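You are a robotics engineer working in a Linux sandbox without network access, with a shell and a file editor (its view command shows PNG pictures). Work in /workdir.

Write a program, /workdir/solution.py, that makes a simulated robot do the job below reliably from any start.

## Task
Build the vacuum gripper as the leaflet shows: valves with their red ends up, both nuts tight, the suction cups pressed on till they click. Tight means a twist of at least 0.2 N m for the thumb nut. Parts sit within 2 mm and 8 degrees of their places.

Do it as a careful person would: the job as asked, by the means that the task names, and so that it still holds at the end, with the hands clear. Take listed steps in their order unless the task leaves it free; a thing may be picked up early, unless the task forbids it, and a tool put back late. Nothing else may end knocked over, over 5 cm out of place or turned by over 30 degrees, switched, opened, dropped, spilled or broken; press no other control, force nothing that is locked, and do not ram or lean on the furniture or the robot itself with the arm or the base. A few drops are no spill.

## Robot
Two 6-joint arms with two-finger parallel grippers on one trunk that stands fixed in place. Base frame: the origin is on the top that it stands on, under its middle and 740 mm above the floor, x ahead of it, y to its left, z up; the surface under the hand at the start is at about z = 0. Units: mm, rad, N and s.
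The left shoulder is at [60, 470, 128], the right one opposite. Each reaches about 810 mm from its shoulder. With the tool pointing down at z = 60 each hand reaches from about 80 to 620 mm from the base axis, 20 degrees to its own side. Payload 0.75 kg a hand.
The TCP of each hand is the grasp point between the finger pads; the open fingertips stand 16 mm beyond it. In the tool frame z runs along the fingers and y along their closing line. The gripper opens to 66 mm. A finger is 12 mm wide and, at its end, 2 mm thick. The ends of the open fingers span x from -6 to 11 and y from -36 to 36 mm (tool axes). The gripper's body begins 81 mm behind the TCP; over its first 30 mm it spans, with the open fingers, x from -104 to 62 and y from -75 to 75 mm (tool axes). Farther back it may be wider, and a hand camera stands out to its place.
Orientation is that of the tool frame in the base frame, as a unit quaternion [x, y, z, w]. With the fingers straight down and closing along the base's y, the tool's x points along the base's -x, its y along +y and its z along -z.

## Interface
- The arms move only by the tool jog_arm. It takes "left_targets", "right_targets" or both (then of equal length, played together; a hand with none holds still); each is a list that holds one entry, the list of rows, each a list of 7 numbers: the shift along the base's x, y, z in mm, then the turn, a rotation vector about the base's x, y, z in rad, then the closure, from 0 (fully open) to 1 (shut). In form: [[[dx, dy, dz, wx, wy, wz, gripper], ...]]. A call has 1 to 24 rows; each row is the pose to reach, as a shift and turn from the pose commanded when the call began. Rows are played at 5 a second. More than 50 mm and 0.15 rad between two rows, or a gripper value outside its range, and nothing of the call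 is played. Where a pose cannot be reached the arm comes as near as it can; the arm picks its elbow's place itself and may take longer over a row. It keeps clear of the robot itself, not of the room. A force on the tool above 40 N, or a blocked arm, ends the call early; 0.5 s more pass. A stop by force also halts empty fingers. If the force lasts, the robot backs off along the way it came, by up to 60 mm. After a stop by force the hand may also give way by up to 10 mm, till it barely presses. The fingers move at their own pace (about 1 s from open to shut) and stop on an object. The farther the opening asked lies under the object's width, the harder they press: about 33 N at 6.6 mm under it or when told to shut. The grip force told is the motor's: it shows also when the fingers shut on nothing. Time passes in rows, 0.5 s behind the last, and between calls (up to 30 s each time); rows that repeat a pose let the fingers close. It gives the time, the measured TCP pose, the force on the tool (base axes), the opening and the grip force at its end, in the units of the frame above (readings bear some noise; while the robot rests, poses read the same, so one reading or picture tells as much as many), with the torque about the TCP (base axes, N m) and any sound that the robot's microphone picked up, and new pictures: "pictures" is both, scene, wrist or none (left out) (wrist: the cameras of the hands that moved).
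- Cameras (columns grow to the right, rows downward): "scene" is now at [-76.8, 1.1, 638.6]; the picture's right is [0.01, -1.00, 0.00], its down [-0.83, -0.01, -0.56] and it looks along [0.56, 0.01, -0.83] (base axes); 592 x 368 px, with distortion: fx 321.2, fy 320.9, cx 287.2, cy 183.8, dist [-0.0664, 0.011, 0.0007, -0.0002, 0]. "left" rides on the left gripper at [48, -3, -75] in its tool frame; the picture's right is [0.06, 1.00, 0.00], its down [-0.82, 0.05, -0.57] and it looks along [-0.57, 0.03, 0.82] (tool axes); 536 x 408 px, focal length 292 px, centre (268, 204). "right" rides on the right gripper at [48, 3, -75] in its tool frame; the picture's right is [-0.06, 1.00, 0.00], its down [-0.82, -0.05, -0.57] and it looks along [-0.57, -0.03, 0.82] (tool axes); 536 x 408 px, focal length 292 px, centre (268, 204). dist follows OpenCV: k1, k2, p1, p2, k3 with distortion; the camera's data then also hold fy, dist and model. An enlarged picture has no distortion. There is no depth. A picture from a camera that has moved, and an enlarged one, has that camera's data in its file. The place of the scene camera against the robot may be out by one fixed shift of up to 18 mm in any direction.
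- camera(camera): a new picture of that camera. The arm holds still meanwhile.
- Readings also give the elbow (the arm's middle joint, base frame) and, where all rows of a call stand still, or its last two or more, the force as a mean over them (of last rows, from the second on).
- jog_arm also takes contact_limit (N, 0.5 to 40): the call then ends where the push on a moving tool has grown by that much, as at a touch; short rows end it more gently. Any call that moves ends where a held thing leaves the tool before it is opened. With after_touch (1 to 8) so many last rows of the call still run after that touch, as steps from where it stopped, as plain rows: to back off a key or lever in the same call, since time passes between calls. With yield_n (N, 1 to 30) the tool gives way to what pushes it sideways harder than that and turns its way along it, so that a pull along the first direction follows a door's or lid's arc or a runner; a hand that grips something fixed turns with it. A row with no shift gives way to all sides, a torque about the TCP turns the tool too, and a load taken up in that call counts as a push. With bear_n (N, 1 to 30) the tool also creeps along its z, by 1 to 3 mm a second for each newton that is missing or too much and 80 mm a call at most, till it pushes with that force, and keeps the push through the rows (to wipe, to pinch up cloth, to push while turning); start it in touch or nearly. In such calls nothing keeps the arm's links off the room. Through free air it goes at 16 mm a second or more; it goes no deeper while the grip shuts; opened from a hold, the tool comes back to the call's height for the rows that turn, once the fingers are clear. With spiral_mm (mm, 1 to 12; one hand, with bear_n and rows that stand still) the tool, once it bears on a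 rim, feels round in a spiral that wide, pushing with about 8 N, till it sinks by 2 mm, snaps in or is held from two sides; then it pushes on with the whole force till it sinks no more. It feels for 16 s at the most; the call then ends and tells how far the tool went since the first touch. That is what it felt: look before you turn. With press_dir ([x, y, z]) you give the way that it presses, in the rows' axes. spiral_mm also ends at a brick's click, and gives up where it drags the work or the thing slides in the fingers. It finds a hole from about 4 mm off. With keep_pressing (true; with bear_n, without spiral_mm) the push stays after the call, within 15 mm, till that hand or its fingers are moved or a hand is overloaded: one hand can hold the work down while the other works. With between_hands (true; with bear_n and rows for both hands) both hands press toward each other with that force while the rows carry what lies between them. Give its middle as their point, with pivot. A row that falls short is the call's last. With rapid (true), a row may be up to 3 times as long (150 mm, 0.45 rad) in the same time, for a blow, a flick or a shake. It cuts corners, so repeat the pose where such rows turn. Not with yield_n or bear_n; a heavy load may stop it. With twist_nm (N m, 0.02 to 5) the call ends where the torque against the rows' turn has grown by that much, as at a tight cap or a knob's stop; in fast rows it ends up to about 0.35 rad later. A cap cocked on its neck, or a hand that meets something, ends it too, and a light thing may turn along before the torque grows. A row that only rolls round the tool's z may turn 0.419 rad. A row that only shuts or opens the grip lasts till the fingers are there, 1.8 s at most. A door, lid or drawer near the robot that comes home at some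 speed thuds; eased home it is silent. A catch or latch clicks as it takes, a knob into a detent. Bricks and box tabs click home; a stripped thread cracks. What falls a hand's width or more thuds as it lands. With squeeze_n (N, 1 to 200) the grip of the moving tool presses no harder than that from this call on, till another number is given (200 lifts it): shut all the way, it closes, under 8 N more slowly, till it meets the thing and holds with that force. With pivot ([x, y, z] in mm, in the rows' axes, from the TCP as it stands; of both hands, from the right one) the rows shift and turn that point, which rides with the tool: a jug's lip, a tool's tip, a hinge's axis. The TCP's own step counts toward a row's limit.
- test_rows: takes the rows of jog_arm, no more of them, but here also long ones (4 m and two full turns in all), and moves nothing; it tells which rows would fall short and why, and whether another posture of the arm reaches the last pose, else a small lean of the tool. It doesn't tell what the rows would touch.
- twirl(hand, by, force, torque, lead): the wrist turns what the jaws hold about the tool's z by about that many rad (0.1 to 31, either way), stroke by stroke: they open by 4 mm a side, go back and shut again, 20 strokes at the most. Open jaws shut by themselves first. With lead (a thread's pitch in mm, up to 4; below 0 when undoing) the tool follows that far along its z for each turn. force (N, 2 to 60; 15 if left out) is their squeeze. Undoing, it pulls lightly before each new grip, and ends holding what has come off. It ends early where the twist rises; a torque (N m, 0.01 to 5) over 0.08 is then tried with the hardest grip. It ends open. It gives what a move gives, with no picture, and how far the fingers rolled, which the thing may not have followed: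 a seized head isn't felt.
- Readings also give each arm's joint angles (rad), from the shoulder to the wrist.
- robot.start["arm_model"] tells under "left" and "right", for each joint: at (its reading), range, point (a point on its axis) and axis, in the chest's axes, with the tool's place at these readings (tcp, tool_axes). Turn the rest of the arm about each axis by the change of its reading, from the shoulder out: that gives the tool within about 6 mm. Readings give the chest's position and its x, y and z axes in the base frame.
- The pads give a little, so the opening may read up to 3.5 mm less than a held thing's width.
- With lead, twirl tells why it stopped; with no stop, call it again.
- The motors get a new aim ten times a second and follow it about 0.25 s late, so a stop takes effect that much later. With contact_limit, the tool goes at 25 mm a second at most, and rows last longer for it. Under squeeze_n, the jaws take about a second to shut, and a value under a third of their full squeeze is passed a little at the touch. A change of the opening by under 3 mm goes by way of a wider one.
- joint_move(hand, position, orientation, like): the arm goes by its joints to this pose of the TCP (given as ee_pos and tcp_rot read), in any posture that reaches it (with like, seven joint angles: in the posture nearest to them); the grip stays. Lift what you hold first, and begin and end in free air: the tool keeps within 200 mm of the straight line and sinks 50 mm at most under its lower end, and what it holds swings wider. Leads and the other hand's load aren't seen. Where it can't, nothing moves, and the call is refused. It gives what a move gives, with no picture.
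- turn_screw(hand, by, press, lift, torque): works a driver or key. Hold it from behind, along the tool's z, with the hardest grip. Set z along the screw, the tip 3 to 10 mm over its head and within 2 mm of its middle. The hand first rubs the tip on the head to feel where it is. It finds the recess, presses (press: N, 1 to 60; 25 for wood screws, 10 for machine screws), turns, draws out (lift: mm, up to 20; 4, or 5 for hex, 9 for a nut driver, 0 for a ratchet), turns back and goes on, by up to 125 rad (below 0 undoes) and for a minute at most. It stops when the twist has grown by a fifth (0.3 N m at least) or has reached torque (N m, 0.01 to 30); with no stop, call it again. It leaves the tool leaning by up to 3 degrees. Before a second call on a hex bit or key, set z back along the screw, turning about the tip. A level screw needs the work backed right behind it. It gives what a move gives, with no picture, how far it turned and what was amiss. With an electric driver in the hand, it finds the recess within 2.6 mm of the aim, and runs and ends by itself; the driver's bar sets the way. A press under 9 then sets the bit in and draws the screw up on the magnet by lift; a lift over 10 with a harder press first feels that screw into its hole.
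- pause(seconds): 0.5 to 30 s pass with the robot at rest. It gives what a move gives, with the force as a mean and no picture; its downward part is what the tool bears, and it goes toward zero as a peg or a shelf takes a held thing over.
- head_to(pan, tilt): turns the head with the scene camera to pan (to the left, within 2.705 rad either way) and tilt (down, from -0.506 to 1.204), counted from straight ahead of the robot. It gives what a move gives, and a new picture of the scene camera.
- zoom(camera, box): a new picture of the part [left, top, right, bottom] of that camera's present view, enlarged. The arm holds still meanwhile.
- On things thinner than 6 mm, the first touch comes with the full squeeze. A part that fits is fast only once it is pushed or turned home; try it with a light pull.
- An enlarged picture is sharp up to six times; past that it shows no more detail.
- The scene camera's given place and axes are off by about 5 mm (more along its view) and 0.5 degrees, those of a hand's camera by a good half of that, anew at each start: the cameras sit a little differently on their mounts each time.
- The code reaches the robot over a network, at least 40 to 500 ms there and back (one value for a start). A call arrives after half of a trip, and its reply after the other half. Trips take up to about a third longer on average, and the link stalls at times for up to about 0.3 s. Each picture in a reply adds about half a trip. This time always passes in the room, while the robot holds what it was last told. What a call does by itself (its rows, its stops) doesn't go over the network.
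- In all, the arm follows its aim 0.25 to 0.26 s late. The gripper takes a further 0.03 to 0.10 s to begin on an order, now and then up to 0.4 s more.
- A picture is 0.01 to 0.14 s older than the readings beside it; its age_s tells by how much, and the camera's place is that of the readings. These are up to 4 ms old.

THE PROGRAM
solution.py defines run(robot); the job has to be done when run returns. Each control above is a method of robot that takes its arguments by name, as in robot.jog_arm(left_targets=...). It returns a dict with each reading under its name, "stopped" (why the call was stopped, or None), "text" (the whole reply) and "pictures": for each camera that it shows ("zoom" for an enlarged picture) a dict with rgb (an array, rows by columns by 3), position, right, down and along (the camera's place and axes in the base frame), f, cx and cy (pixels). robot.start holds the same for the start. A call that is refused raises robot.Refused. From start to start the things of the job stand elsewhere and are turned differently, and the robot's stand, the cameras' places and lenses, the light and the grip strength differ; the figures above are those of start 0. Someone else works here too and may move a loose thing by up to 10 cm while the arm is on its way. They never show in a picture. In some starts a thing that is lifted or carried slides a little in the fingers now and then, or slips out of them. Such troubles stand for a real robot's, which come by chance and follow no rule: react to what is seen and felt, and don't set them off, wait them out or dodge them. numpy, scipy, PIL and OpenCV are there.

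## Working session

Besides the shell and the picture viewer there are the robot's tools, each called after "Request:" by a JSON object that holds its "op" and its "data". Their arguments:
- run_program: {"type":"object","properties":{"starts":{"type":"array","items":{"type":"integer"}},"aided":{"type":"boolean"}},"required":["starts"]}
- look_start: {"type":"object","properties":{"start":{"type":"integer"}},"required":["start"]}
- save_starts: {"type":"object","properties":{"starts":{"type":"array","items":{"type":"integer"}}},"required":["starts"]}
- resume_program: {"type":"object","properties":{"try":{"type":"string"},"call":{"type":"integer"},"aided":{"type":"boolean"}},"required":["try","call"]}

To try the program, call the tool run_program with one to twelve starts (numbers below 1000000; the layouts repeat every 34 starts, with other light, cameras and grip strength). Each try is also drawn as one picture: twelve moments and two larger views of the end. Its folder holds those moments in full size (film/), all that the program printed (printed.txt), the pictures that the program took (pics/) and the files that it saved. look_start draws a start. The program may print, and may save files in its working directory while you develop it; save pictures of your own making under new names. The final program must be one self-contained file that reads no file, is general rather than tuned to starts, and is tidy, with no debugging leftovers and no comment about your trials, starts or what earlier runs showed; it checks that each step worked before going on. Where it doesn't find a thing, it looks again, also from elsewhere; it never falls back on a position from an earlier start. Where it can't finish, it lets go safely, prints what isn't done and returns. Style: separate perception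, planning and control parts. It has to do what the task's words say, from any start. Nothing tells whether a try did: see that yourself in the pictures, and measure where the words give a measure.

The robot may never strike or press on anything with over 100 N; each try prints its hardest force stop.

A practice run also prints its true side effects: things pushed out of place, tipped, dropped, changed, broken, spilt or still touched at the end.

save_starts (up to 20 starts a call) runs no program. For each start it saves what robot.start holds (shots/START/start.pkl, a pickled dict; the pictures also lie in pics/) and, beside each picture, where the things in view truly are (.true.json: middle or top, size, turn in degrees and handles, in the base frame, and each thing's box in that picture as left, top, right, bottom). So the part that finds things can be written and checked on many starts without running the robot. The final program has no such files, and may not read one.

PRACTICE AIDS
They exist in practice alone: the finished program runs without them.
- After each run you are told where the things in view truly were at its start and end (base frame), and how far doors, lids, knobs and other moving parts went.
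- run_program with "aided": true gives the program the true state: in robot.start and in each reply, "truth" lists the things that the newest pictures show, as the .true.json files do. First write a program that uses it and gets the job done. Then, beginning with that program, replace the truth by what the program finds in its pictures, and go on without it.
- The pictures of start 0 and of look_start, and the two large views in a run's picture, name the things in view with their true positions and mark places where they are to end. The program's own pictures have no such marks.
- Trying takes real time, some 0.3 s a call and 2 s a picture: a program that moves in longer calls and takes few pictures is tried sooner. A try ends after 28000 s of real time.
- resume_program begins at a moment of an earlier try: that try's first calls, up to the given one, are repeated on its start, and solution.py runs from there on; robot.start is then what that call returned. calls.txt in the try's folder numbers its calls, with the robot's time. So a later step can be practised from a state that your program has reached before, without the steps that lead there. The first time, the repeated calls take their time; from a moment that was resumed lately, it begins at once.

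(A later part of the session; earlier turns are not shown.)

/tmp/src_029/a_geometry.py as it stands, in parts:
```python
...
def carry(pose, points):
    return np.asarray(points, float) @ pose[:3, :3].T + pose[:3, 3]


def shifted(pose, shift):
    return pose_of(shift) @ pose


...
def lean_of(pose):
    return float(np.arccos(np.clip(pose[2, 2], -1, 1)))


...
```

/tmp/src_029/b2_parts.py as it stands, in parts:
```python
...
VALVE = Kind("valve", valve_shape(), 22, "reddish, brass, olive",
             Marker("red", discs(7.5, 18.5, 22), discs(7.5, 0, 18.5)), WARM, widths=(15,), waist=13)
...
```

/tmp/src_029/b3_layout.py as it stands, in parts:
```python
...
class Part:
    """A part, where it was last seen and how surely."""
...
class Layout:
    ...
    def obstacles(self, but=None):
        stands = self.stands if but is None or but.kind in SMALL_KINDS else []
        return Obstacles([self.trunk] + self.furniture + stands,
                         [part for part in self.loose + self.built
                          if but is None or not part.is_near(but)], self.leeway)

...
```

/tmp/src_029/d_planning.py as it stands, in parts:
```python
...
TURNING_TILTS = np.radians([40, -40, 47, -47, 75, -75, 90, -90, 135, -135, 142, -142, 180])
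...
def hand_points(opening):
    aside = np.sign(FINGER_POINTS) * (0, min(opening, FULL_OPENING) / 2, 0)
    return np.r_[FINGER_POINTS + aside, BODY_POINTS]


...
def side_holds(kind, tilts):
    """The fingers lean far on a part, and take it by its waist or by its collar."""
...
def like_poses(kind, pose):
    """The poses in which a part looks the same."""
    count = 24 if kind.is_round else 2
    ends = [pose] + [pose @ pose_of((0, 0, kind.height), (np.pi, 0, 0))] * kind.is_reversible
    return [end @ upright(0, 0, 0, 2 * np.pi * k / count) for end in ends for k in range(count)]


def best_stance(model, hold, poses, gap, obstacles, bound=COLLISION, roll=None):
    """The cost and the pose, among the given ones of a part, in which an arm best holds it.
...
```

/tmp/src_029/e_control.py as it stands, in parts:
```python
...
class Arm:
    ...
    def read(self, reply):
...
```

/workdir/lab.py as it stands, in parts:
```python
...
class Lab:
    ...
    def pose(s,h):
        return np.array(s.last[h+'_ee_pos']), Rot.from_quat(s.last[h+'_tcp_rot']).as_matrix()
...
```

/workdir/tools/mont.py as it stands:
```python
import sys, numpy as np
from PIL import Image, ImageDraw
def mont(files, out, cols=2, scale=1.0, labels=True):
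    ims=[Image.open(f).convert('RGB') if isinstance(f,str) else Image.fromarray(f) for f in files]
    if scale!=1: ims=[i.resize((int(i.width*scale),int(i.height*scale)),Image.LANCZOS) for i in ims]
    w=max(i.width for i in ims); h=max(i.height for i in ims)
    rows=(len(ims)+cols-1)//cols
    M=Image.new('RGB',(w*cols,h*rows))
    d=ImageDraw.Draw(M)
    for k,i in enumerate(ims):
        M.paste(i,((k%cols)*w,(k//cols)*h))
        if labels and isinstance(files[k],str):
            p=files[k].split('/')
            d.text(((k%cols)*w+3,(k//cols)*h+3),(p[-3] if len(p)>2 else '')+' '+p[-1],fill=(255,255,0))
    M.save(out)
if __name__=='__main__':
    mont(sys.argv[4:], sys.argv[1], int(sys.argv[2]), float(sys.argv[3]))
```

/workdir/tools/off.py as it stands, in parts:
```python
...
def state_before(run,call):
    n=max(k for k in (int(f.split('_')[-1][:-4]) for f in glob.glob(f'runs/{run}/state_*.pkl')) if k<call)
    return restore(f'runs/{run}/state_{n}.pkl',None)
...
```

```bash
cd /workdir && cat src/e_control*
```

```text
# ======================================================================================
# Control
# ======================================================================================

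class Arm:
    """Moves one arm to true poses, making up for the friction and the sag of its joints."""
    MOST_ROWS = 24

    def __init__(self, robot, name):
        self.robot, self.name = robot, name
        start = robot.start
        self.kinematics = Kinematics(start["arm_model"][name], np.array(start[f"{name}_ee_pos"]))
        self.clicked = False
        self.read(start)
        self.command = self.kinematics.forward(self.joints)
        picture = Picture(start["pictures"][name])
        self.tone = picture.tone
        self.model = ArmModel(self.kinematics, inverse(self.command) @ picture.read_pose)
        self.slack = np.zeros(6)    # -1 to 1: how far each joint's friction is wound up
        self.closure = 0.0
        self.load = None
        self.parked = False

    def read(self, reply):
        joints = self.kinematics.from_reading(reply[f"{self.name}_joint angles"])
        jacobian = self.kinematics.jacobian(joints)[:3]
        miss = reply[f"{self.name}_ee_pos"] - self.kinematics.forward(joints)[:3, 3]
        self.joints = joints + jacobian.T @ np.linalg.solve(jacobian @ jacobian.T + 1e5 * np.eye(3),
                                                            miss)
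        self.opening = reply[f"{self.name}_gripper_width"]
        self.force = np.array(reply[f"{self.name}_ft_force"])
        self.twist = -self.kinematics.forward(joints)[:3, 2] @ reply[f"{self.name}_moment"]
        self.clicked |= any(line.startswith("heard") and ("snap" in line or "click" in line)
                            for line in reply.get("text", "").splitlines())
        self.reply = reply  # dev

    @property
    def tool(self):
        return self.model.tool(self.joints)

    def _sag_and_play(self, joints):
        load = self.kinematics.weight_torques(joints)
        return (-0.0022 * load * (0, 1, 1, 0, 0, 0),
                np.array([0.002, 0.004 + 0.0014 * abs(load[1]), 0.008, 0.0023, 0.003, 0.0023]))

    def _aim(self, joints, slack):
        """The pose to command so that the joints come to rest at the given readings."""
        sag, play = self._sag_and_play(joints)
        return joints + sag + play * slack

    def jog(self, rows, **options):
        """Plays rows of shifts and turns from the commanded pose. Tells why it was stopped."""
        targets = [[*map(float, row), self.closure] for row in rows]
        reply = self.robot.jog_arm(**{f"{self.name}_targets": [targets]}, **options)
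        self.read(reply)
        self.command = pose_of(self.command[:3, 3] + rows[-1][:3],
                               pose_of(turn=rows[-1][3:])[:3, :3] @ self.command[:3, :3])
        if reply["stopped"]:
            self.command, self.slack = self.kinematics.forward(self.joints), np.zeros(6)
        return reply["stopped"]

    def follow(self, path):
        """Goes along a list of joint readings."""
        aim = self._aim(self.joints, self.slack)
        self.command, self.parked = self.kinematics.forward(aim), False
        aims, joints, slack = [], self.joints, self.slack
        for point in path:
            slack = np.clip(slack + (point - joints) / 0.001, -1, 1)
            goal = self._aim(point, slack)
            step = difference(self.kinematics.forward(goal), self.kinematics.forward(aim))
            count = int(max(length(step[:3]) / 46, length(step[3:]) / 0.125)) + 1
            aims += list(np.linspace(aim, goal, count + 1)[1:])
            aim, joints = goal, point
        for batch in np.array_split(aims, -(-len(aims) // self.MOST_ROWS)):
            stopped = self.jog([difference(self.kinematics.forward(aim), self.command)
                                for aim in batch])
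            if stopped:
                raise Setback(f"the {self.name} arm was stopped: {stopped}")
        sag, play = self._sag_and_play(self.joints)
        self.slack = np.clip(0.5 * slack + 0.5 * (aim - sag - self.joints) / play, -1, 1)

    def move(self, goal, step=15.0):
        """Goes straight to a pose of the tool, by `step` mm a row."""
        self.follow(straight_path(self.model, self.tool, goal, step))

    def rise(self, height, step=15.0):
        self.move(shifted(self.tool, height * UP), step)

    def height_over(self, goal):
        return self.tool[2, 3] - goal[2, 3]

    def settle(self, goal, sideways=0.7, upward=1.5):
        """Corrects the tool's pose until it is near enough to the goal, or presses on something."""
        for _ in range(5):
            miss = difference(self.tool, goal)
            if (self.force[2] > 12 or length(self.force) > 22) and self.force @ miss[:3] > 0:
                trace("   settle pressed", self.force, miss[:3])
                break
            if length(miss[:2]) < sideways and abs(miss[2]) < upward and length(miss[3:]) < 0.008:
                break
            self.move(goal, 8.0)

    def lower(self, goal, lowest, force, step=3.0):
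        """Goes down over a pose in short moves, until it is `lowest` above it, something clicks,
        the fingers move or something holds it up against the force. Gives the height left."""
        self.clicked, stalls, opening = False, 0, self.opening
        height = self.height_over(goal)
        while (height > lowest and not self.clicked and abs(self.opening - opening) < 1.5
               and stalls < (1 if self.force[2] > force else 5)):
            aim = max(height - step, lowest - 1.5)
            self.move(shifted(goal, aim * UP), step)
            stalls = stalls + 1 if self.height_over(goal) > (height + aim) / 2 else 0
            height = self.height_over(goal)
            trace("     lower", difference(self.tool, goal)[:3], self.reply[self.name + "_ft_force"], self.opening, stalls)
        return height

    def is_held_down(self):
        """Pulls up lightly. Tells whether what is in the hand is fast; if not, the hand rises."""
        start = self.tool
        for _ in range(3):
            before = self.tool
            self.rise(4.5, 4.5)
            trace("     pulled", self.height_over(before), self.force[2])
            if self.force[2] < -6 and self.height_over(before) < 2.7:
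                return True
        return self.height_over(start) < 2

    def roll(self, angle, place, **options):
        """Rolls the hand fast about its own axis while it makes for a place. That shakes the
        joints free of their friction. Tells why it was stopped."""
        shift = self._resting_command() + place - self.tool[:3, 3] - self.command[:3, 3]
        count = min(int(max(abs(angle) / 0.4, length(shift) / 1.8)) + 1, self.MOST_ROWS)
        row = np.r_[shift, angle * self.command[:3, 2]]
        stopped = self.jog([row * k / count for k in range(1, count + 1)], **options)
        self.slack = np.zeros(6)
        if self.closure < 1 and not stopped:
            self.command[:3, 3] = self._resting_command()
        return stopped

    def _resting_command(self):
        return self.kinematics.forward(self._aim(self.joints, 0))[:3, 3]

    def set_opening(self, opening):
        """The fingers go to this opening with the next move."""
        self.closure = float(np.clip(1 - opening / FULL_OPENING, 0, 1))

    def open_to(self, opening):
        self.set_opening(opening)
        self.jog([np.zeros(6)])

    def grip(self, force, width):
        """Shuts the fingers. Tells whether they have met something of the given width."""
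        self.closure = 1.0
        self.jog([np.zeros(6)], squeeze_n=float(force))
        return -4.5 < self.opening - width < 2.0

    def look(self):
        """A picture of the hand's camera, with the fingers left out."""
        picture = Picture(self.robot.camera(camera=self.name)["pictures"][self.name], self.tone)
        picture.pose = self.model.camera(self.joints)
        picture.cover(Shape(whole_fingers(self.opening + 1)), self.tool,
                      22 if self.model.fingers_at is None else 4)
        return picture

    def hide_in(self, picture):
        """Leaves the arm out of a picture of another camera."""
        picture.cover(Shape(bulk=(*whole_fingers(self.opening), *HAND_BODY)), self.tool, 8)
        _, _, points = self.kinematics.links(self.joints)
        cube = block(0, 0, 80, 80, -40, 40)
        picture.cover(Shape(bulk=[np.r_[cube + points[k], cube + points[k + 1]] for k in (1, 2)]),
                      np.eye(4))


class Cell:
    """Takes the arms about the bench, and keeps the layout up to date with the cameras."""
    PARKING = 245.0, 0.2, 280.0     # of each hand: distance from its shoulder, bearing, height
    HEAD_POSES = (0.0, 1.0), (0.25, 0.95), (-0.25, 0.95)
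    CALIBRATION_VIEWS = ((0, 0.45, 130), (-1.5, 0.1, 110), (0, 0, 90), (1.5, 0, 90),
                         (0.7, -0.3, 110))      # yaw, tilt and distance from the housing

    def __init__(self, robot):
        self.robot = robot
        self.arms = {name: Arm(robot, name) for name in ("left", "right")}
        self.models = {name: arm.model for name, arm in self.arms.items()}
        self.layout = Layout(trunk_shape([arm.kinematics.shoulder for arm in self.arms.values()]))
        self.head_poses = list(self.HEAD_POSES)
        self.scene = None
        self.scene_correction = None
        self.mistaken = []      # sightings that a close look has not borne out

    # ---- moving about

    def travel(self, arm, goal):
        """Takes a hand to a pose, over everything in between, with the other one out of the way."""
        for other in self.arms.values():
            if other is not arm:
                self.park(other)
        change = difference(goal, arm.tool)
        if length(change[:2]) < 12 and length(change[3:]) < 0.15:
            arm.move(goal)
        else:
            self._cross(arm, goal)

    def park(self, arm):
        if not arm.parked:
            distance, bearing, height = self.PARKING
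            x, y, _ = arm.kinematics.shoulder
            bearing *= -np.sign(y)
            self._cross(arm, tool_down((x + distance * np.cos(bearing),
                                        y + distance * np.sin(bearing), height), bearing))
            arm.parked = True

    def _cross(self, arm, goal):
        points, step = hand_points(max(arm.opening, FULL_OPENING * (1 - arm.closure))), 40.0
        if arm.load:
            kind = arm.load.part.kind
            corners = kind.shape.corners[ConvexHull(kind.shape.corners).vertices]
            points = np.r_[points, carry(arm.load.held, surface_points(corners, 12.0))]
            step = 40.0 if kind in SMALL_KINDS else 25.0
        arm.follow(plan_route(arm.model, arm.joints, goal, points, self.layout.obstacles(), step))

    def view_of(self, point, distance):
        """A hand camera's picture of a point; None if no hand gets there."""
        name, pose = plan_view(self.models, self.layout, point, distance)
        if name is None:
            return None
        self.arms[name].set_opening(FULL_OPENING)
        self.travel(self.arms[name], pose)
        return self.arms[name].look()

    # ---- the scene camera

    def _zoom(self, box):
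        box = np.clip(box, 0, np.tile(self.scene.size, 2))
        reply = self.robot.zoom(camera="scene", box=box.tolist())
        return Picture(reply["pictures"]["zoom"], self.scene.tone)

    def _placed(self, picture):
        if self.scene_correction is not None:
            picture.pose = self.scene_correction @ picture.read_pose
        for arm in self.arms.values():
            arm.hide_in(picture)
        return picture

    def overview(self):
        """An enlarged picture of the whole bench, with the arms out of the way."""
        for arm in self.arms.values():
            self.park(arm)
        size = np.tile(self.scene.size, 2)
        return self._placed(stitched([self._zoom(size * (x, y, x + 0.44, y + 0.44))
                                      for x in (0.07, 0.47) for y in (0.13, 0.52)]))

    def close_up(self):
        """An enlarged picture of the assembly."""
        pixels = self.scene.pixel(carry(self.layout.assembly, block(0, 0, 270, 150, 0, 70)))
        return self._placed(self._zoom(np.r_[pixels.min(axis=0), pixels.max(axis=0)]))

    # ---- getting started

    def calibrate(self):
        """Shows the housing to all cameras, to learn where the hands and the cameras truly are.
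        Gives an overview."""
        layout = self.layout
        pan, tilt = self.head_poses[0]
        self.head_poses.append(self.head_poses.pop(0))
        self.scene = Picture(self.robot.head_to(pan=pan, tilt=tilt)["pictures"]["scene"])
        picture = self.overview()
        first = find_anywhere(picture, HOUSING, 0.0)
        if not is_sure(first):
            raise Setback("the housing isn't in view")
        layout.assembly = levelled(picture.pose @ first.view)
        layout.furniture = find_furniture(picture)
        self._calibrate_arms()
        picture = self.overview()
        pose = upright(*(picture.pose @ first.view)[:3, 3], yaw_of(layout.assembly))
        _, fit = fit_part(picture, HOUSING, pose, (12, 12, 12, 0.009, 0.009, 0.009), 8)
        trace("scene", difference(fit.view, first.view) * [1, 1, 1, 57, 57, 57], fit.matched, fit.visible)
        if not is_sure(fit) or length(difference(fit.view, first.view)[:2]) > 4:
            raise Setback("the housing has been moved")
        self.scene_correction = layout.assembly @ inverse(fit.view) @ inverse(picture.read_pose)
        for view in (picture, self.scene):
            view.pose = self.scene_correction @ view.read_pose
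        return picture

    def _calibrate_arms(self):
        layout, shots = self.layout, []
        middle = carry(layout.assembly, (0, 0, RIM_LEVEL))
        for arm in self.arms.values():
            outward = middle - arm.kinematics.shoulder
            for yaw, tilt, distance in self.CALIBRATION_VIEWS:
                pose = tool_down(middle, np.arctan2(outward[1], outward[0]) + yaw, tilt)
                self.travel(arm, pose @ pose_of((0, 0, -distance)))
                shots.append((arm, arm.joints, arm.look()))
        for extent in (60, 15):
            sightings = []
            for arm, joints, picture in shots:
                picture.pose = arm.model.camera(joints)
                fit = find_near(picture, HOUSING, layout.assembly, extent)
                if is_sure(fit, 150):
                    sightings.append((arm.model, joints, fit))
            layout.assembly = calibrate(list(self.models.values()), sightings, layout.assembly)
        for arm in self.arms.values():
            spots = [find_fingers(picture, arm.model, FULL_OPENING)
                     for owner, _, picture in shots if owner is arm]
            spots = [spot for spot in spots if spot is not None]
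            if not spots or sum(model is arm.model for model, _, _ in sightings) < 4:
                raise Setback(f"the {arm.name} hand's camera doesn't see clearly")
            arm.model.fingers_at = np.median(spots, axis=0)
            trace("errors", len(sightings), arm.model.errors * arm.model.LIKELY * np.r_[[57] * 6, [1e3] * 4, 1, 1, 1, [57] * 3], arm.model.finger_shift)

    # ---- finding things

    def survey(self):
        """Takes stock of the bench with the scene camera."""
        layout = self.layout
        picture = self.calibrate() if self.scene_correction is None else self.overview()
        layout.furniture, layout.loose = find_furniture(picture), []
        self._take_stock(picture, (GASKET, PLATE))
        self._find_assembly(without(picture, layout.loose + layout.exposed))
        layout.stands = find_stands(without(picture, layout.built + layout.loose, layout.furniture))
        self._take_stock(picture, SMALL_KINDS)
        trace("survey", " ".join("%s%s%d" % (p.kind.name[:3], "" if p.rest == "upright" else "(" + p.rest + ")", 100 * p.score) for p in layout.loose), len(layout.stands), len(layout.furniture))
        show("survey", picture, *[(p.kind.shape, picture.view_of(p.pose)) for p in layout.loose + layout.built])

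    def _take_stock(self, picture, kinds):
        layout = self.layout
        carried = [arm.load.part.kind for arm in self.arms.values() if arm.load]
        for kind in kinds:
            count = len(layout.open_seats(kind)) - carried.count(kind)
            found = find_parts(picture, kind, layout) if count else []
            if kind in SMALL_KINDS and sum(part.score > 0.62 for part in found) < count:
                found = find_parts(picture, kind, layout, raised=True)
            layout.loose += self._credible(found)[:count]

    def _credible(self, parts):
        """The sightings, which count less for each time that a close look hasn't borne them out."""
        for part in parts:
            part.score -= 0.2 * sum(map(part.is_near, self.mistaken))
        return best_first(part for part in parts if part.score > 0.4)

    def _find_assembly(self, picture):
        layout, top = self.layout, self.layout.top
        if any(length((part.pose - layout.assembly)[:2, 3]) < 90 for part in layout.loose):
            return
        fit = find_near(picture, top.kind, layout.assembly @ top.pose, 15)
        if not is_sure(fit):
            fit = find_anywhere(picture, top.kind, top.pose[2, 3])
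        if not is_sure(fit):
            raise Setback("the assembly isn't in view")
        pose = levelled(picture.pose @ fit.view)
        if top.kind is not HOUSING and abs(wrap(yaw_of(pose) - yaw_of(layout.assembly))) > np.pi / 2:
            pose = pose @ upright(0, 0, 0, np.pi)
        layout.assembly = pose

    def locate_assembly(self, picture, point):
        """Brings the assembly's pose up to date. Gives how far the picture shows a point on it
        to be from where it was expected."""
        layout, top = self.layout, self.layout.top
        picture = without(picture, layout.exposed)
        expected = layout.assembly @ top.pose
        pose, fit = fit_part(picture, top.kind, expected, (2, 2, 2, 0.008, 0.008, 0.012), 9)
        if fit.share < 0.8:
            other = find_near(picture, top.kind, expected, 15, spread=(4, 4, 2, 0.008, 0.008, 0.03))
            if other.matched > fit.matched:
                pose, fit = picture.pose @ other.view, other
        shift = carry(pose @ inverse(expected), point) - point
        trace("   assembly", shift, round(57 * wrap(yaw_of(pose) - yaw_of(expected)), 2), fit.matched, fit.visible)
        show("assembly", picture, (top.kind.shape, fit.view))
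        if fit.share < 0.55:
            raise Setback("the assembly isn't where it was")
        turn = turn_about(point, wrap(yaw_of(pose) - yaw_of(expected)) * UP)
        layout.assembly = shifted(turn @ layout.assembly, shift * (1, 1, 0))
        return shift

    def inspect(self, part, picture):
        """Brings the pose of a loose part up to date from a hand camera's picture."""
        layout = self.layout
        layout.loose.remove(part)
        found = picture and find_again(picture, part, layout)
        if not found:
            self.mistaken.append(part)
            raise Setback(f"the {part.kind.name} isn't where it was seen")
        layout.loose.append(found)
        return found

    def search(self, kind, near):
        """Looks for a kind of part with the hands' cameras, outward from a point."""
        spots = [(x, y, 0) for x in (130, 320, 480) for y in (-400, -200, 0, 200, 400)]
        spots += [(610, y, 0) for y in (-330, 330)]
        spots.sort(key=lambda spot: length(spot - near))
        for spot in [near * (1, 1, 0), self.layout.assembly[:3, 3]] + spots:
            picture = self.view_of(spot, 150.0)
            found = find_parts(picture, kind, self.layout, raised=True) if picture else []
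            found = [part for part in self._credible(found) if part.score > 0.55]
            if found:
                self.layout.loose.append(found[0])
                return
        self.mistaken = []
        raise Setback(f"the {kind.name} is nowhere to be seen")
```

```bash
cd /workdir && cat src/f_job* && cat tools/harness.py tools/exp_drop.py tools/exp_full.py
```

```text
class Assembler:
    """Carries out the leaflet's steps, and picks up the thread again after a setback."""
    MOST_SETBACKS = 8       # for one seat
    MOST_ACTIONS = 45       # for one seat
    MOST_TRIES = 5          # to seat a part in one hold
    MOST_LEEWAY = 6.0
    FULL_TWIST = 0.3        # N m on a nut, beyond the wrist's friction
    LEAST_TWIST = 0.22
    NUT_OPENING = NUT.widths[0] + 11

    def __init__(self, robot):
        self.robot = robot
        self.cell = Cell(robot)
        self.layout = self.cell.layout
        self.in_doubt = True        # whether the layout has to be surveyed anew
        self.slack_nut = None       # the seat of a nut that is on its thread, but not yet tight
        self.last_seen = None       # where a part was when it was last at hand

    def run(self):
        progress, actions, setbacks = 0, 0, 0
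        while self.undone() and actions < self.MOST_ACTIONS and setbacks < self.MOST_SETBACKS:
            try:
                for arm in self.cell.arms.values():
                    self.check_hand(arm)
                self.act()
            except (Setback, self.robot.Refused) as trouble:
                print(f"Setback: {trouble}")
                trace("SETBACK", trouble, [(t["name"], t["centre"], t["tilt"]) for t in NOW["truth"] or [] if t["tilt"] > 10])
                self.in_doubt, setbacks = True, setbacks + 1
            actions += 1
            if len(self.layout.filled) > progress:
                progress, actions, setbacks = len(self.layout.filled), 0, 0
                self.layout.failed_grips, self.layout.leeway = [], 0.0
            checkpoint(self)
        self.leave()
        print("Not done: " + ", ".join(self.undone()) if self.undone() else "The gripper is built.")

    def undone(self):
        return (["tightening a nut"] * (self.slack_nut is not None)
                + [seat.kind.name for seat in self.layout.open_seats()])

    def act(self):
        """Does the next thing that is due."""
        carrier = next((arm for arm in self.cell.arms.values() if arm.load), None)
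        if self.in_doubt:
            self.cell.survey()
            self.in_doubt = False
        elif carrier:
            self.deliver(carrier)
        elif self.slack_nut:
            self.screw_down(self.slack_nut)
        elif self.layout.open_seats():
            self.fetch(self.layout.open_seats()[0].kind)

    def leave(self):
        """Puts down what is still in a hand, and takes the hands away."""
        for arm in self.cell.arms.values():
            for _ in range(4):
                try:
                    self.check_hand(arm)
                    if arm.load:
                        arm.load.may_seat = False
                        self.deliver(arm)
                    else:
                        self.cell.park(arm)
                except (Setback, self.robot.Refused) as trouble:
                    print(f"Setback: {trouble}")

    def check_hand(self, arm):
        """Notices a part that has left the fingers, has shifted in them or is fast in its seat.
        Opens empty fingers."""
        load = arm.load
        if load and arm.opening < 2.5:
            print(f"Setback: the {load.part.kind.name} has slipped out of the {arm.name} hand")
            trace("LOST", load.part.kind.name, arm.tool[:3, 3])
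            arm.load, self.last_seen, self.in_doubt = None, arm.tool[:3, 3], True
        elif load and self.may_be_fast(arm) and arm.is_held_down():
            self.leave_seated(arm, load.seat)
        elif load and abs(arm.opening - load.opening) > 2.0:
            load.may_seat = False
        if arm.load is None and arm.closure == 1:
            arm.open_to(arm.opening + 12)

    def may_be_fast(self, arm):
        """Whether the hand holds a nut on its stud or a cup on its nipple."""
        seat = arm.load.seat
        miss = difference(arm.tool @ arm.load.held, self.layout.assembly @ seat.pose)
        return seat.kind in (NUT, *CUPS) and length(miss[:2]) < 8 and miss[2] < seat.entry + 4

    # ---- taking a part

    def fetch(self, kind):
        """Goes for a part of a kind. If it isn't as it was last seen, that is only noted."""
        cell, layout = self.cell, self.layout
        parts = [part for part in layout.loose if part.kind is kind]
        if not parts:
            return cell.search(kind, layout.assembly[:3, 3] if self.last_seen is None
                               else self.last_seen)
        for part in parts:
            if part.is_astray and not part.seen_closely:
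                return self.look_at(part)
        plan = plan_next_pickup(cell.models, layout, kind)
        if plan is None:
            return self.reconsider(parts)
        try:
            self.go_for(cell.arms[plan.arm], plan)
        except Setback:
            layout.failed_grips.append(plan.tool)
            raise

    def reconsider(self, parts):
        """For parts that no hand can take: a closer look, then less room for the hand."""
        unsure = [part for part in parts if not part.seen_closely]
        if unsure:
            self.look_at(unsure[0])
        elif self.layout.leeway < self.MOST_LEEWAY:
            self.layout.leeway += self.MOST_LEEWAY / 2
            trace("LEEWAY", self.layout.leeway)
        else:
            self.layout.failed_grips.clear()
            raise Setback(f"no hand can take the {parts[0].kind.name} where it is")

    def go_for(self, arm, plan):
        cell, kind, self.last_seen = self.cell, plan.part.kind, plan.part.middle
        trace("FETCH", kind.name, plan.arm, "tilt %.0f" % np.degrees(plan.hold.tilt), plan.hold.width, plan.gap, plan.part.rest, plan.part.middle.round(), "seat", plan.seat.pose[:2, 3])
        arm.set_opening(FULL_OPENING)
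        cell.travel(arm, plan_hover(arm.model, self.layout, plan))
        part = cell.inspect(plan.part, arm.look())
        source = min(like_poses(kind, part.pose),
                     key=lambda pose: length(difference(pose, plan.source)[3:]))
        change = difference(source, plan.source)
        trace("   seen", change * [1, 1, 1, 57, 57, 57], part.rest, part.score)
        if length(change[:3]) < 8 and length(change[3:]) < 0.25:
            self.take(arm, part, source, plan)

    def look_at(self, part):
        self.last_seen = part.middle
        picture = self.cell.view_of(part.middle, 65 if part.kind in SMALL_KINDS else 110)
        self.cell.inspect(part, picture)

    def take(self, arm, part, source, plan):
        kind, hold, goal = part.kind, plan.hold, source @ plan.hold.tool
        arm.set_opening(hold.width + 2 * plan.gap)
        arm.move(shifted(goal, 20 * UP))
        arm.settle(shifted(goal, 20 * UP), 1.5, 4.0)
        arm.move(goal, 8.0)
        arm.settle(goal, 1.0 if kind is NUT else 1.5, 1.2)
        x, _, z, _, turn, _ = difference(inverse(arm.tool) @ goal, np.eye(4))
        if arm.height_over(goal) > 4 or not arm.grip(kind.squeeze, hold.width):
            raise Setback(f"the fingers don't get hold of the {kind.name}")
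        trace("   gripped", arm.opening, np.array([x, z, turn * 57]))
        self.layout.loose.remove(part)
        held = pose_of((x, 0, z), (0, turn, 0)) @ inverse(hold.tool)
        arm.load = Load(Part(kind, source), plan.seat, goal, held, hold.width, arm.opening)
        if kind not in SMALL_KINDS:
            arm.rise(30, 8.0)
            self.cell.locate_assembly(self.cell.close_up(), self.layout.assembly[:3, 3])

    # ---- putting it in its place

    def deliver(self, arm):
        """Takes the part in a hand to its seat or, if the hold won't do for that, to the bench.
        If the pictures there call for more than a small correction, that is only noted."""
        cell, layout, load = self.cell, self.layout, arm.load
        kind = load.part.kind
        load.tries += 1
        load.may_seat &= load.tries <= self.MOST_TRIES
        to_seat, target = plan_placing(cell.models, arm.name, layout, load, arm.joints[5])
        seat = load.seat if to_seat else None
        planned = target @ inverse(load.held)
        trace("DELIVER", kind.name, "seat" if seat else "bench", target[:3, 3].round(), "lean %.0f" % np.degrees(lean_of(target)), "tool %.0f" % (180 - np.degrees(lean_of(planned))), load.tries)
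        cell.travel(arm, shifted(planned, (seat.entry + 13 if seat else 25) * UP))
        picture = arm.look()
        held = Search(picture, kind).in_hand(arm.tool, load.held)
        load.held = load.held if held is None else held
        if arm.opening < 2.5:
            return
        if seat and kind in SMALL_KINDS:
            picture.cover(kind.shape, arm.tool @ load.held, 4)
            target = shifted(target, cell.locate_assembly(picture, target[:3, 3]))
        goal = target @ inverse(load.held)
        change = difference(goal, planned)
        if load.tries < 2 * self.MOST_TRIES and (length(change[:3]) > 5 or length(change[3:]) > 0.07):
            return
        if seat is None:
            self.put_down(arm, goal, target)
        elif kind is NUT:
            self.start_nut(arm, goal, seat)
        elif kind in CUPS:
            self.press_on(arm, goal, seat)
        elif kind in SMALL_KINDS:
            self.insert(arm, goal, seat)
        else:
            self.lay_on(arm, target, seat)

    def let_go(self, arm):
        load, arm.load = arm.load, None
        self.last_seen = arm.tool[:3, 3]
        arm.open_to(max(load.width, arm.opening) + 2 * RELEASE_GAP)
        arm.rise(HOVER)

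    def put_down(self, arm, goal, target):
        kind = arm.load.part.kind
        arm.settle(shifted(goal, 12 * UP), 2.0, 3.0)
        if arm.lower(goal, 0.0, 5.0) > 7 and arm.load.tries < 2 * self.MOST_TRIES:
            raise Setback(f"the {kind.name} meets something before it is down")
        self.let_go(arm)
        self.layout.loose.append(Part(kind, target))

    def insert(self, arm, goal, seat):
        """Lowers a cartridge or a valve into its pocket."""
        arm.settle(shifted(goal, (seat.entry + 4) * UP))
        if arm.lower(goal, 0.8, 10.0, 4.0) < seat.entry / 2:
            self.leave_seated(arm, seat)

    def press_on(self, arm, goal, seat):
        """Presses a cup onto its nipple until it clicks."""
        arm.settle(shifted(goal, (seat.entry + 4) * UP))
        arm.lower(goal, -5.0, 18.0)
        if arm.clicked:
            self.leave_seated(arm, seat)

    def lay_on(self, arm, target, seat):
        """Lays the gasket or the plate over the studs, by the scene camera."""
        load = arm.load
        for _ in range(2):
            arm.settle(shifted(target @ inverse(load.held), (seat.entry + 5) * UP))
            pose = find_layer(self.cell.close_up(), seat.kind, arm.tool @ load.held)
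            if pose is None:
                return
            load.held = inverse(arm.tool) @ pose
        goal = target @ inverse(load.held)
        arm.settle(shifted(goal, (seat.entry + 4) * UP))
        if arm.lower(goal, 0.8, 7.0, 4.0) < seat.entry / 2:
            self.leave_seated(arm, seat)

    def leave_seated(self, arm, seat):
        """Lets go of a part in its seat. A nut is still to be tightened."""
        if seat.kind is NUT:
            arm.load, self.slack_nut = None, seat
            self.layout.filled.append(seat)
            arm.open_to(self.NUT_OPENING)
        else:
            self.let_go(arm)
            self.confirm(arm, seat)

    def confirm(self, arm, seat):
        """Counts a seat as filled once a picture shows its part in it."""
        pose = self.layout.assembly @ seat.pose
        if seat.kind in SMALL_KINDS:
            seated = shows_seated(arm.look(), seat, self.layout) or shows_seated(
                self.cell.view_of(pose[:3, 3], 90), seat, self.layout)
        else:
            seated = shows_seated(self.cell.close_up(), seat, self.layout)
        trace("   seated", seated, truth_near(Part(seat.kind, pose)))
        if not seated:
            raise Setback(f"the {seat.kind.name} isn't in its place")
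        self.layout.filled.append(seat)
        self.in_doubt = seat.kind is PLATE      # the stands are in view now

    # ---- the nuts

    def stroke_at(self, arm, seat):
        stroke = plan_stroke(arm.model, self.layout, seat)
        if stroke is None:
            raise Setback("there is no room to turn a nut")
        return stroke

    def start_nut(self, arm, goal, seat):
        """Sets a nut on its stud and gives it its first turn under a light push, so that its
        thread catches. Each further try aims a little to another side."""
        stroke, load = self.stroke_at(arm, seat), arm.load
        aside = 1.5 * about_z(2.4 * load.misses)[:, 0] * (load.misses > 1)
        goal = shifted(goal, aside)
        arm.settle(shifted(goal, (seat.entry + 4) * UP))
        height = arm.lower(goal, seat.entry - 5, 4.0, 2.0)
        trace("   nut set", difference(arm.tool, goal)[:3], arm.reply[arm.name + "_ft_force"], stroke.first, stroke.last)
        arm.roll(stroke.last - arm.joints[5], goal[:3, 3] + (height - 1.5) * UP)
        load.misses += 1

    def reach_nut(self, seat):
        """Gives an arm whose open fingers stand upright about the nut on a stud."""
        cell, centre = self.cell, nut_grip(self.layout, seat)
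        arm = min(cell.arms.values(), key=lambda arm: length(arm.tool[:3, 3] - centre))
        if length((arm.tool[:3, 3] - centre)[:2]) > 12 or arm.tool[2, 3] > centre[2] + 20:
            arm = min(cell.arms.values(), key=lambda arm: (
                plan_stroke(arm.model, self.layout, seat) is None, remoteness(arm.model, centre)))
            arm.set_opening(self.NUT_OPENING)
            cell.travel(arm, shifted(self.stroke_at(arm, seat).tool, HOVER * UP))
            cell.locate_assembly(arm.look(), centre)
        goal = self.stroke_at(arm, seat).at(arm.joints[5])
        arm.move(shifted(goal, 3 * UP), 8.0)
        arm.settle(goal, 2.0, 3.5)
        return arm

    def screw_down(self, seat):
        """Runs a nut down in fast strokes with a light grip, then pulls it tight."""
        arm = self.reach_nut(seat)
        stroke, centre = self.stroke_at(arm, seat), nut_grip(self.layout, seat)
        friction, turned, tight = [0.05], 0.0, False
        while turned < 65 and not tight:
            arm.roll(stroke.first - arm.joints[5], centre)
            trace("   back", arm.tool[:3, 3] - centre, "lean %.1f" % (180 - np.degrees(lean_of(arm.tool))))
            if length(arm.tool[:3, 3] - centre) > 4:
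                arm.settle(stroke.tool, 2.0, 3.0)
            if not arm.grip(15, NUT.widths[0]):
                break
            stopped = arm.roll(stroke.last - arm.joints[5], centre - 2 * UP, twist_nm=0.12)
            turned += arm.joints[5] - stroke.first
            twist = arm.twist
            trace("   forth", arm.tool[:3, 3] - centre, "lean %.1f" % (180 - np.degrees(lean_of(arm.tool))), "turned %.1f twist %.2f" % (turned, twist), arm.reply[arm.name + "_ft_force"], arm.opening)
            arm.open_to(self.NUT_OPENING)
            if not stopped and twist < np.median(friction) + 0.12:
                friction.append(twist)
            else:
                tight = self.pull_tight(arm, seat, float(np.median(friction)))
                turned += 2.0
        arm.open_to(self.NUT_OPENING)
        arm.rise(HOVER)
        self.slack_nut = None
        self.layout.filled.remove(seat)
        if not tight:
            raise Setback("a nut hasn't gone down its stud")
        self.confirm(arm, seat)

    def pull_tight(self, arm, seat, friction):
        """Tells whether a nut has become tight. Where the fingers slip before it has its full
        twist, they take it anew, and in the end a smaller margin will do."""
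        best = 0.0
        for _ in range(3):
            best = max(best, self.pull(arm, seat, friction))
            if not 0.1 < best < self.FULL_TWIST:
                break
        return best > self.LEAST_TWIST

    def pull(self, arm, seat, friction):
        """Turns a nut in small steps with the hardest grip. Gives the twist that it has borne."""
        stroke = self.stroke_at(arm, seat)
        start = max(stroke.first, min(arm.joints[5], stroke.last - 1.6))
        arm.settle(stroke.at(start) @ pose_of((-PAD_MIDDLE / 2, 0, 0)), 1.0)
        arm.grip(200, NUT.widths[0])
        twists, borne = [0.0], [0.0]
        while (max(borne) < self.FULL_TWIST and np.argmax(borne) > len(borne) - 9
               and arm.joints[5] < stroke.last):
            if arm.jog([np.r_[0, 0, 0, 0.07 * arm.command[:3, 2]]]):
                break
            twists.append(arm.twist - friction)
            borne.append(min(twists[-2:]))
            trace("      pull", arm.tool[:3, 3] - nut_grip(self.layout, seat), "%.3f" % arm.joints[5], arm.twist, arm.opening, arm.reply[arm.name + "_ft_force"])
        trace("   tighten", np.array(twists), friction)
        arm.open_to(self.NUT_OPENING)
        return max(borne)


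def run(robot):
    Assembler(robot).run()


# ---- development harness
import os, pickle, time, traceback
np.set_printoptions(precision=2, suppress=True, linewidth=220)
LOG = open("log.txt", "w")
NOW = {"t": 0.0, "calls": 0, "truth": None, "pics": 0}


def trace(*what):
    print("%6.1f #%d" % (NOW["t"], NOW["calls"]), *[round(x, 2) if isinstance(x, float) else x for x in what], file=LOG, flush=True)


def show(name, picture, *things):
    im = picture.rgb.copy()
    for k, (shape, view) in enumerate(things):
        _, px, _ = projected_contour(picture, shape, view)
        for (u, v), ok in zip(px, picture.shows(px)):
            if ok:
                im[int(v), int(u)] = [(255, 255, 0), (0, 255, 0), (255, 0, 255)][k % 3]
    cv2.imwrite("o_%04d_%s.jpg" % (NOW["calls"], name.replace(" ", "_")), im[..., ::-1], [cv2.IMWRITE_JPEG_QUALITY, 92])


class Counting:
    def __init__(self, robot):
        self._robot, self.start, self.Refused = robot, robot.start, robot.Refused

    def __getattr__(self, name):
        def call(**kw):
            r = getattr(self._robot, name)(**kw)
            NOW["calls"] += 1
            NOW["t"] = r.get("time_s", NOW["t"])
            NOW["truth"] = r.get("truth", NOW["truth"])
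            extra = [l for l in r["text"].split("\n") if not l.startswith(("stops so far", "left_", "right_", "time_s", "chest", "head pan", "left joints", "right joints"))]
            if name not in ("camera", "zoom") and (extra or r["stopped"]):
                trace("   [%s]" % name, r["stopped"], " | ".join(extra)[:400])
            return r
        return call


Picture.__getstate__ = lambda s: {k: v for k, v in s.__dict__.items() if k not in ("rgb", "smooth", "shades", "covered")}
Picture.__copy__ = lambda s: (lambda p: (p.__dict__.update(s.__dict__), p)[1])(Picture.__new__(Picture))


class Saver(pickle.Pickler):
    def persistent_id(self, o):
        if isinstance(o, Counting): return "robot"
        if isinstance(o, Kind): return "kind:" + o.name
        if isinstance(o, Seat) and o in SEATS: return "seat:%d" % SEATS.index(o)
        if isinstance(o, type) and o.__name__ in globals() and globals()[o.__name__] is o and o.__module__ == Part.__module__: return "class:" + o.__name__


def checkpoint(obj):
    with open("state_%d.pkl" % NOW["calls"], "wb") as f:
        Saver(f).dump((obj, NOW["calls"]))


def restore(path, robot):
    class Loader(pickle.Unpickler):
        def persistent_load(self, p):
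            if p == "robot": return robot
            if p.startswith("seat:"): return SEATS[int(p[5:])]
            if p.startswith("class:"): return globals()[p[6:]]
            return next(k for k in globals().values() if isinstance(k, Kind) and k.name == p[5:])
    obj, NOW["calls"] = Loader(open(path, "rb")).load()
    obj.layout.__dict__.setdefault("failed_grips", [])
    obj.layout.__dict__.setdefault("leeway", 0.0)
    return obj


def truth_near(part):
    c = part.middle
    t = min(NOW["truth"] or [], key=lambda t: length(np.array(t["centre"]) - c), default=None)
    return None if t is None else (t["name"][:9], (np.array(t["centre"]) - c).round(1).tolist(), t["tilt"])


START = int(os.getcwd().split('start')[1])
RUN = int(os.path.basename(os.getcwd()).split('_')[0])
RNG = np.random.default_rng(START + 1000 * RUN)
CHANCE = {EJECTOR: 0.4, FILTER: 0.4, VALVE: 0.6, GASKET: 0.45, PLATE: 0.45, NUT: 0.6, LARGE_CUP: 0.6, SMALL_CUP: 0.5}
DROPS = {k: int(RNG.integers(sum(s.kind is k for s in SEATS))) for k in CHANCE if RNG.random() < CHANCE[k]}
_follow = Arm.follow
JOB = []


def follow(self, path):
    load = self.load
    if load and load.tries == 1 and len(path) > 6 and load.part.kind in DROPS:
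        kind = load.part.kind
        if sum(s.kind is kind for s in JOB[0].layout.filled) >= DROPS[kind]:
            del DROPS[kind]
            k = int(RNG.integers(max(2, len(path) // 4), len(path)))
            _follow(self, path[:k])
            at = self.tool[:3, 3]
            self.set_opening(self.opening + 14)
            _follow(self, path[k:k + 3])
            self.rise(25)
            self.closure = 1.0
            self.jog([np.zeros(6)])
            trace("DROPPED", kind.name, at.round(), k, len(path))
            raise Setback("test drop")
    _follow(self, path)


Arm.follow = follow


def run(robot):
    job = Assembler(Counting(robot))
    JOB.append(job)
    trace("DROPS", {k.name: n for k, n in DROPS.items()})
    try:
        job.run()
    except Exception:
        trace("CRASH", traceback.format_exc())
        raise
    trace("END", job.undone(), "cpu", time.process_time())


def run(robot):
    job = Assembler(Counting(robot))
    try:
        job.run()
    except Exception:
        trace("CRASH", traceback.format_exc())
        raise
    trace("END", job.undone(), "cpu", time.process_time())
```

```bash
cd /workdir && cat tools/off.py tools/lg.sh tools/ed.py tools/dev.py; grep -n "FETCH\|DELIVER\|SETBACK\|DROPPED\|refined\|LEEWAY" runs/029_start10/log.txt | sed -n 1,200p | cut -c1-200 | tail -60 | head -40
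```

```text
import os; os.chdir('/workdir')
exec(open('tools/dev.py').read())
os.chdir('/tmp'); exec(open('/workdir/tools/harness.py').read()); os.chdir('/workdir')
trace=lambda *a:print(*a); SHOWN=[]
def show(name,p,*things):
    im=p.rgb.copy()
    for k,(sh,v) in enumerate(things): overlay(p,sh,v,[(255,255,0),(0,255,0),(255,0,255)][k%3],im)
    SHOWN.append(im)
def pics_by_call(run):
    calls=[l.split() for l in open(f'runs/{run}/calls.txt')]
    calls=[int(c[0]) for c in calls if c[-1] in('camera','zoom','head_to')]
    fs=sorted([f for f in glob.glob(f'runs/{run}/pics/*.png') if not os.path.basename(f).startswith('000')],key=lambda f:int(os.path.basename(f).split('_')[0]))
    return dict(zip(calls[::-1],fs[::-1]))
def state_before(run,call):
    n=max(k for k in (int(f.split('_')[-1][:-4]) for f in glob.glob(f'runs/{run}/state_*.pkl')) if k<call)
    return restore(f'runs/{run}/state_{n}.pkl',None)
def hand_picture(run,call,job=None,opening=None):
    job=job or state_before(run,call); f=pics_by_call(run)[call]; arm=job.cell.arms[f.split('_')[-1][:-4]]
    p=Picture(data(f),load(f'runs/{run}/pics/000_{arm.name}.png').tone); m=arm.model; arm.joints=m.kinematics.solve(p.read_pose@inverse(m.read_mount)); p.pose=m.camera(arm.joints)
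    p.cover(Shape(whole_fingers((opening or arm.opening)+1)),arm.tool,4)
    return job,arm,p
def scene_picture(run,call,job=None):
    job=job or state_before(run,call); p=Picture(data(pics_by_call(run)[call]),load(f'runs/{run}/pics/001_scene.png').tone); p.pose=job.cell.scene_correction@p.read_pose
    return job,p
D=np.array([1,1,1,57,57,57])
def survey_picture(run,call):
    job=restore(f'runs/{run}/state_{call}.pkl',None); P=pics_by_call(run); tone=load(f'runs/{run}/pics/001_scene.png').tone
    job.layout.trunk=trunk_shape([a.kinematics.shoulder for a in job.cell.arms.values()])
    return job,job.cell._placed(stitched([Picture(data(P[c]),tone) for c in range(call-3,call+1)]))
def first_call(run): return min(int(f.split('_')[-1][:-4]) for f in glob.glob(f'runs/{run}/state_*.pkl'))
#!/bin/bash
# lg.sh run from to [grep -v pattern]
awk -v a=$2 -v b=$3 '{n=substr($2,2)+0} n>=a && n<=b' /workdir/runs/$1/log.txt | grep -v "${4:-lower\|back \|forth\|assembly\|refined\|pull \|in seat}" | sed 's/^ *[0-9.]* //; s/  */ /g' | cut -c1-${5:-170}
def sub(p, old, new, n=1):
    p='/workdir/src/'+p; s=open(p).read(); assert s.count(old)>=1, (p, old); open(p,'w').write(s.replace(old,new) if n==0 else s.replace(old,new,n))
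def btw(p, a, b, new):
    p='/workdir/src/'+p; s=open(p).read(); i=s.index(a); j=s.index(b,i) if b else len(s); open(p,'w').write(s[:i]+new+s[j:])
import sys,json,pickle,glob,time; sys.path.insert(0,'tools')
exec(''.join(open(f).read() for f in sorted(glob.glob('src/*.py'))))
trace=lambda *a:0; show=lambda *a:0
from PIL import Image
from mont import mont
np.set_printoptions(precision=2,suppress=True,linewidth=200)
def data(f):
    d=json.load(open(f.replace('.png','.json'))); d['rgb']=np.array(Image.open(f).convert('RGB')); return d
def load(f): return Picture(data(f))
def overlay(p,shape,view,col=(255,255,0),im=None,r=0):
    im=p.rgb.copy() if im is None else im
    _,px,n=projected_contour(p,shape,view)
    for (u,v),ok in zip(px,p.shows(px)):
        if ok: cv2.circle(im,(int(u),int(v)),r,col,-1)
    return im
def true_pose(t):
    y=np.radians(t['yaw']); P=upright(*t['centre'][:2],t['foot_top_z'][0],y)
    return P@pose_of((0,-10,0)) if t['name']=='gripper housing' else P
142: 413.6 #246    refined [ 3.42  0.78 -0.53] lean 0 80 102 [0.78 0.9  0.  ] 0.83
145: 420.8 #252 DELIVER valve seat [262.  64.   6.] lean 0 tool 0 1
146: 426.5 #256 DROPPED valve [516. 378.  87.] 5 21
147: 426.5 #256 SETBACK test drop [('check valve', [500.0, 448.0, 11.0], 180)]
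151: 437.6 #264    refined [ 1.1  -1.08  3.  ] lean 180 68 87 [0.78 0.92 0.  ] 0.84
152: 437.6 #264 FETCH valve left tilt 142 15 7.0 upside down [502. 447.  10.] seat [ 0. 32.]
153: 445.7 #266    refined [-0.95  0.57 -0.87] lean 179 58 87 [0.67 0.88 0.  ] 0.75
156: 450.4 #269 DELIVER valve bench [446. 384.   8.] lean 90 tool 52 1
162: 476.8 #283    refined [ 2.38 -0.45 -1.34] lean 90 77 88 [0.88 0.97 0.  ] 0.91
163: 476.8 #283 FETCH valve left tilt 90 22 7.0 lying [442. 375.   6.] seat [ 0. 32.]
164: 482.1 #285    refined [ 0.1  -0.49 -0.52] lean 90 83 84 [0.99 0.99 0.  ] 0.99
167: 487.4 #289 DELIVER valve bench [443. 385.   8.] lean 90 tool 0 1
172: 500.7 #299    refined [-2.95  0.57 -1.81] lean 91 81 87 [0.93 0.98 0.  ] 0.95
173: 500.7 #299 FETCH valve left tilt 90 22 7.0 lying [437. 376.   6.] seat [ 0. 32.]
174: 504.8 #301    refined [-0.13 -0.21 -0.49] lean 91 82 84 [0.98 1.   0.  ] 0.98
177: 508.9 #304 DELIVER valve bench [443. 385.   8.] lean 90 tool 0 1
183: 522.3 #315    refined [ 1.5  -0.41 -1.56] lean 91 83 87 [0.95 0.98 0.  ] 0.96
184: 522.3 #315 FETCH valve left tilt 90 22 7.0 lying [441. 375.   6.] seat [ 0. 32.]
185: 526.5 #317    refined [-0.43 -0.36 -0.69] lean 91 83 84 [0.99 0.99 0.  ] 0.99
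188: 530.7 #320 DELIVER valve bench [443. 385.   8.] lean 90 tool 0 1
194: 544.8 #332    refined [ 0.12  0.81 -1.56] lean 91 81 87 [0.93 0.98 0.  ] 0.95
195: 544.8 #332 FETCH valve left tilt 90 22 7.0 lying [440. 376.   6.] seat [ 0. 32.]
196: 549.0 #334    refined [ 0.26 -0.39 -0.6 ] lean 91 83 84 [0.99 0.99 0.  ] 0.99
199: 554.7 #338 DELIVER valve bench [421. 234.   8.] lean 90 tool 0 1
204: 568.8 #349    refined [-0.62  0.07 -1.37] lean 90 83 87 [0.95 0.98 0.  ] 0.96
205: 568.8 #349 FETCH valve left tilt 90 22 7.0 lying [414. 225.   6.] seat [ 0. 32.]
206: 572.8 #351    refined [-0.26 -0.02 -0.79] lean 90 83 84 [0.99 1.   0.  ] 0.99
209: 577.1 #354 DELIVER valve bench [421. 234.   8.] lean 90 tool 0 1
215: 589.7 #365    refined [ 0.43  1.63 -1.4 ] lean 91 83 87 [0.95 0.98 0.  ] 0.96
216: 589.7 #365 FETCH valve left tilt 90 22 7.0 lying [415. 227.   6.] seat [ 0. 32.]
217: 593.8 #367    refined [-0.1  -0.04 -0.53] lean 91 80 84 [0.95 1.   0.  ] 0.97
220: 601.0 #373 DELIVER valve bench [421. 234.   8.] lean 90 tool 0 1
227: 614.7 #385    refined [ 0.99  0.58 -1.3 ] lean 91 83 87 [0.95 0.99 0.  ] 0.97
228: 614.7 #385 FETCH valve left tilt 90 22 7.0 lying [416. 226.   6.] seat [ 0. 32.]
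229: 618.5 #387    refined [ 0.27 -0.12 -0.68] lean 90 82 84 [0.98 1.   0.  ] 0.98
232: 626.4 #394 DELIVER valve bench [421. 234.   8.] lean 90 tool 0 1
238: 640.1 #405    refined [ 0.55 -0.11 -1.17] lean 90 82 87 [0.94 0.98 0.  ] 0.96
239: 640.1 #405 FETCH valve left tilt 90 22 7.0 lying [416. 225.   6.] seat [ 0. 32.]
240: 644.1 #407    refined [-0.19  0.37 -0.86] lean 90 82 84 [0.98 1.   0.  ] 0.98
243: 648.3 #410 DELIVER valve bench [421. 234.   8.] lean 90 tool 0 1
```

```bash
cd /workdir && cat > /tmp/q.py <<'E'
exec(open('/workdir/tools/off.py').read())
for run,call in (('029_start10',350),('029_start10',284)):
    job=state_before(run,call); L=job.layout; M=job.cell.models
    part=[p for p in L.loose if p.kind is VALVE and p.rest=='lying'][0]
    print(part.middle, part.foot, np.degrees(lean_of(part.pose)), part.pose[:3,2])
    ob=L.obstacles(part)
    for dz in (0,-part.foot):
        pp=Part(VALVE,shifted(part.pose,(0,0,dz)))
        for hold in side_holds(VALVE,TURNING_TILTS[:4]):
            for n in M:
                c,s=best_stance(M[n],hold,like_poses(VALVE,pp.pose),7,ob,1e3)
                if s is not None: print(round(dz,1),n,round(np.degrees(hold.tilt)),round(c,1), carry(s@hold.tool,hand_points(29))[:,2].min().round(2))
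E
python /tmp/q.py
```

```text
[414.38 225.07   6.13] -1.4104285180414946 89.7759576277006 [-0.59 -0.81  0.  ]
0 left 40 144.9 -30.25
0 left 40 106.1 -0.76
0 left 47 123.0 -8.32
0 left 47 105.7 -0.6
1.4 left 40 142.3 -28.84
1.4 left 40 5.2 0.65
1.4 left 47 122.5 -6.91
1.4 left 47 4.8 0.81
[442.38 374.55   6.16] -1.3880487443851264 90.27496980167331 [-0.59 -0.81 -0.  ]
0 left 40 134.8 -31.75
0 left 40 106.1 -0.74
0 left 47 111.8 -9.85
0 left 47 105.9 -0.58
1.4 left 40 133.1 -30.37
1.4 left 40 5.2 0.65
1.4 left 47 110.9 -8.46
1.4 left 47 5.0 0.8
```

```bash
cd /workdir && grep -n "gasket\|SETBACK" runs/029_start18/log.txt | cut -c1-190 | sed -n 1,40p
```

```text
1:   0.0 #0 DROPS {'gasket': 0, 'cup plate': 0, 'thumb nut': 1}
107: 261.1 #191 FETCH gasket left tilt 0 20 7.0 upright [212. 301.  16.] seat [0. 0.]
112: 271.9 #200 DELIVER gasket seat [167.  -5.  30.] lean 0 tool 0 1
113: 279.5 #204 DROPPED gasket [219.  91.  97.] 12 19
114: 279.5 #204 SETBACK test drop []
115: 279.5 #204 LOST gasket [194.08  28.28 123.42]
119: 290.3 #212 FETCH gasket left tilt 0 20 7.0 upright [226.  87.  32.] seat [0. 0.]
122: 296.8 #217 SETBACK the fingers don't get hold of the gasket []
126: 307.2 #225 FETCH gasket left tilt 0 20 7.0 upright [226.  87.  32.] seat [0. 0.]
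129: 318.3 #232 SETBACK the fingers don't get hold of the gasket []
133: 336.9 #242 FETCH gasket left tilt 24 20 7.0 upright [226.  87.  32.] seat [0. 0.]
136: 345.1 #248 SETBACK the fingers don't get hold of the gasket []
140: 355.6 #256 FETCH gasket left tilt 24 20 7.0 upright [226.  88.  32.] seat [0. 0.]
143: 364.5 #262 SETBACK the fingers don't get hold of the gasket []
147: 375.1 #270 FETCH gasket left tilt 24 20 7.0 upright [226.  87.  32.] seat [0. 0.]
150: 389.6 #279 SETBACK the fingers don't get hold of the gasket []
154: 405.2 #288 FETCH gasket left tilt 24 20 7.0 upright [226.  88.  32.] seat [0. 0.]
157: 419.2 #298 SETBACK the fingers don't get hold of the gasket []
163: 437.7 #308 SETBACK no hand can take the gasket where it is []
164: 441.1 #309 END ['gasket', 'cup plate', 'thumb nut', 'thumb nut', 'large cup', 'large cup', 'large cup', 'large cup', 'small cup', 'small cup'] cpu 37.15
```

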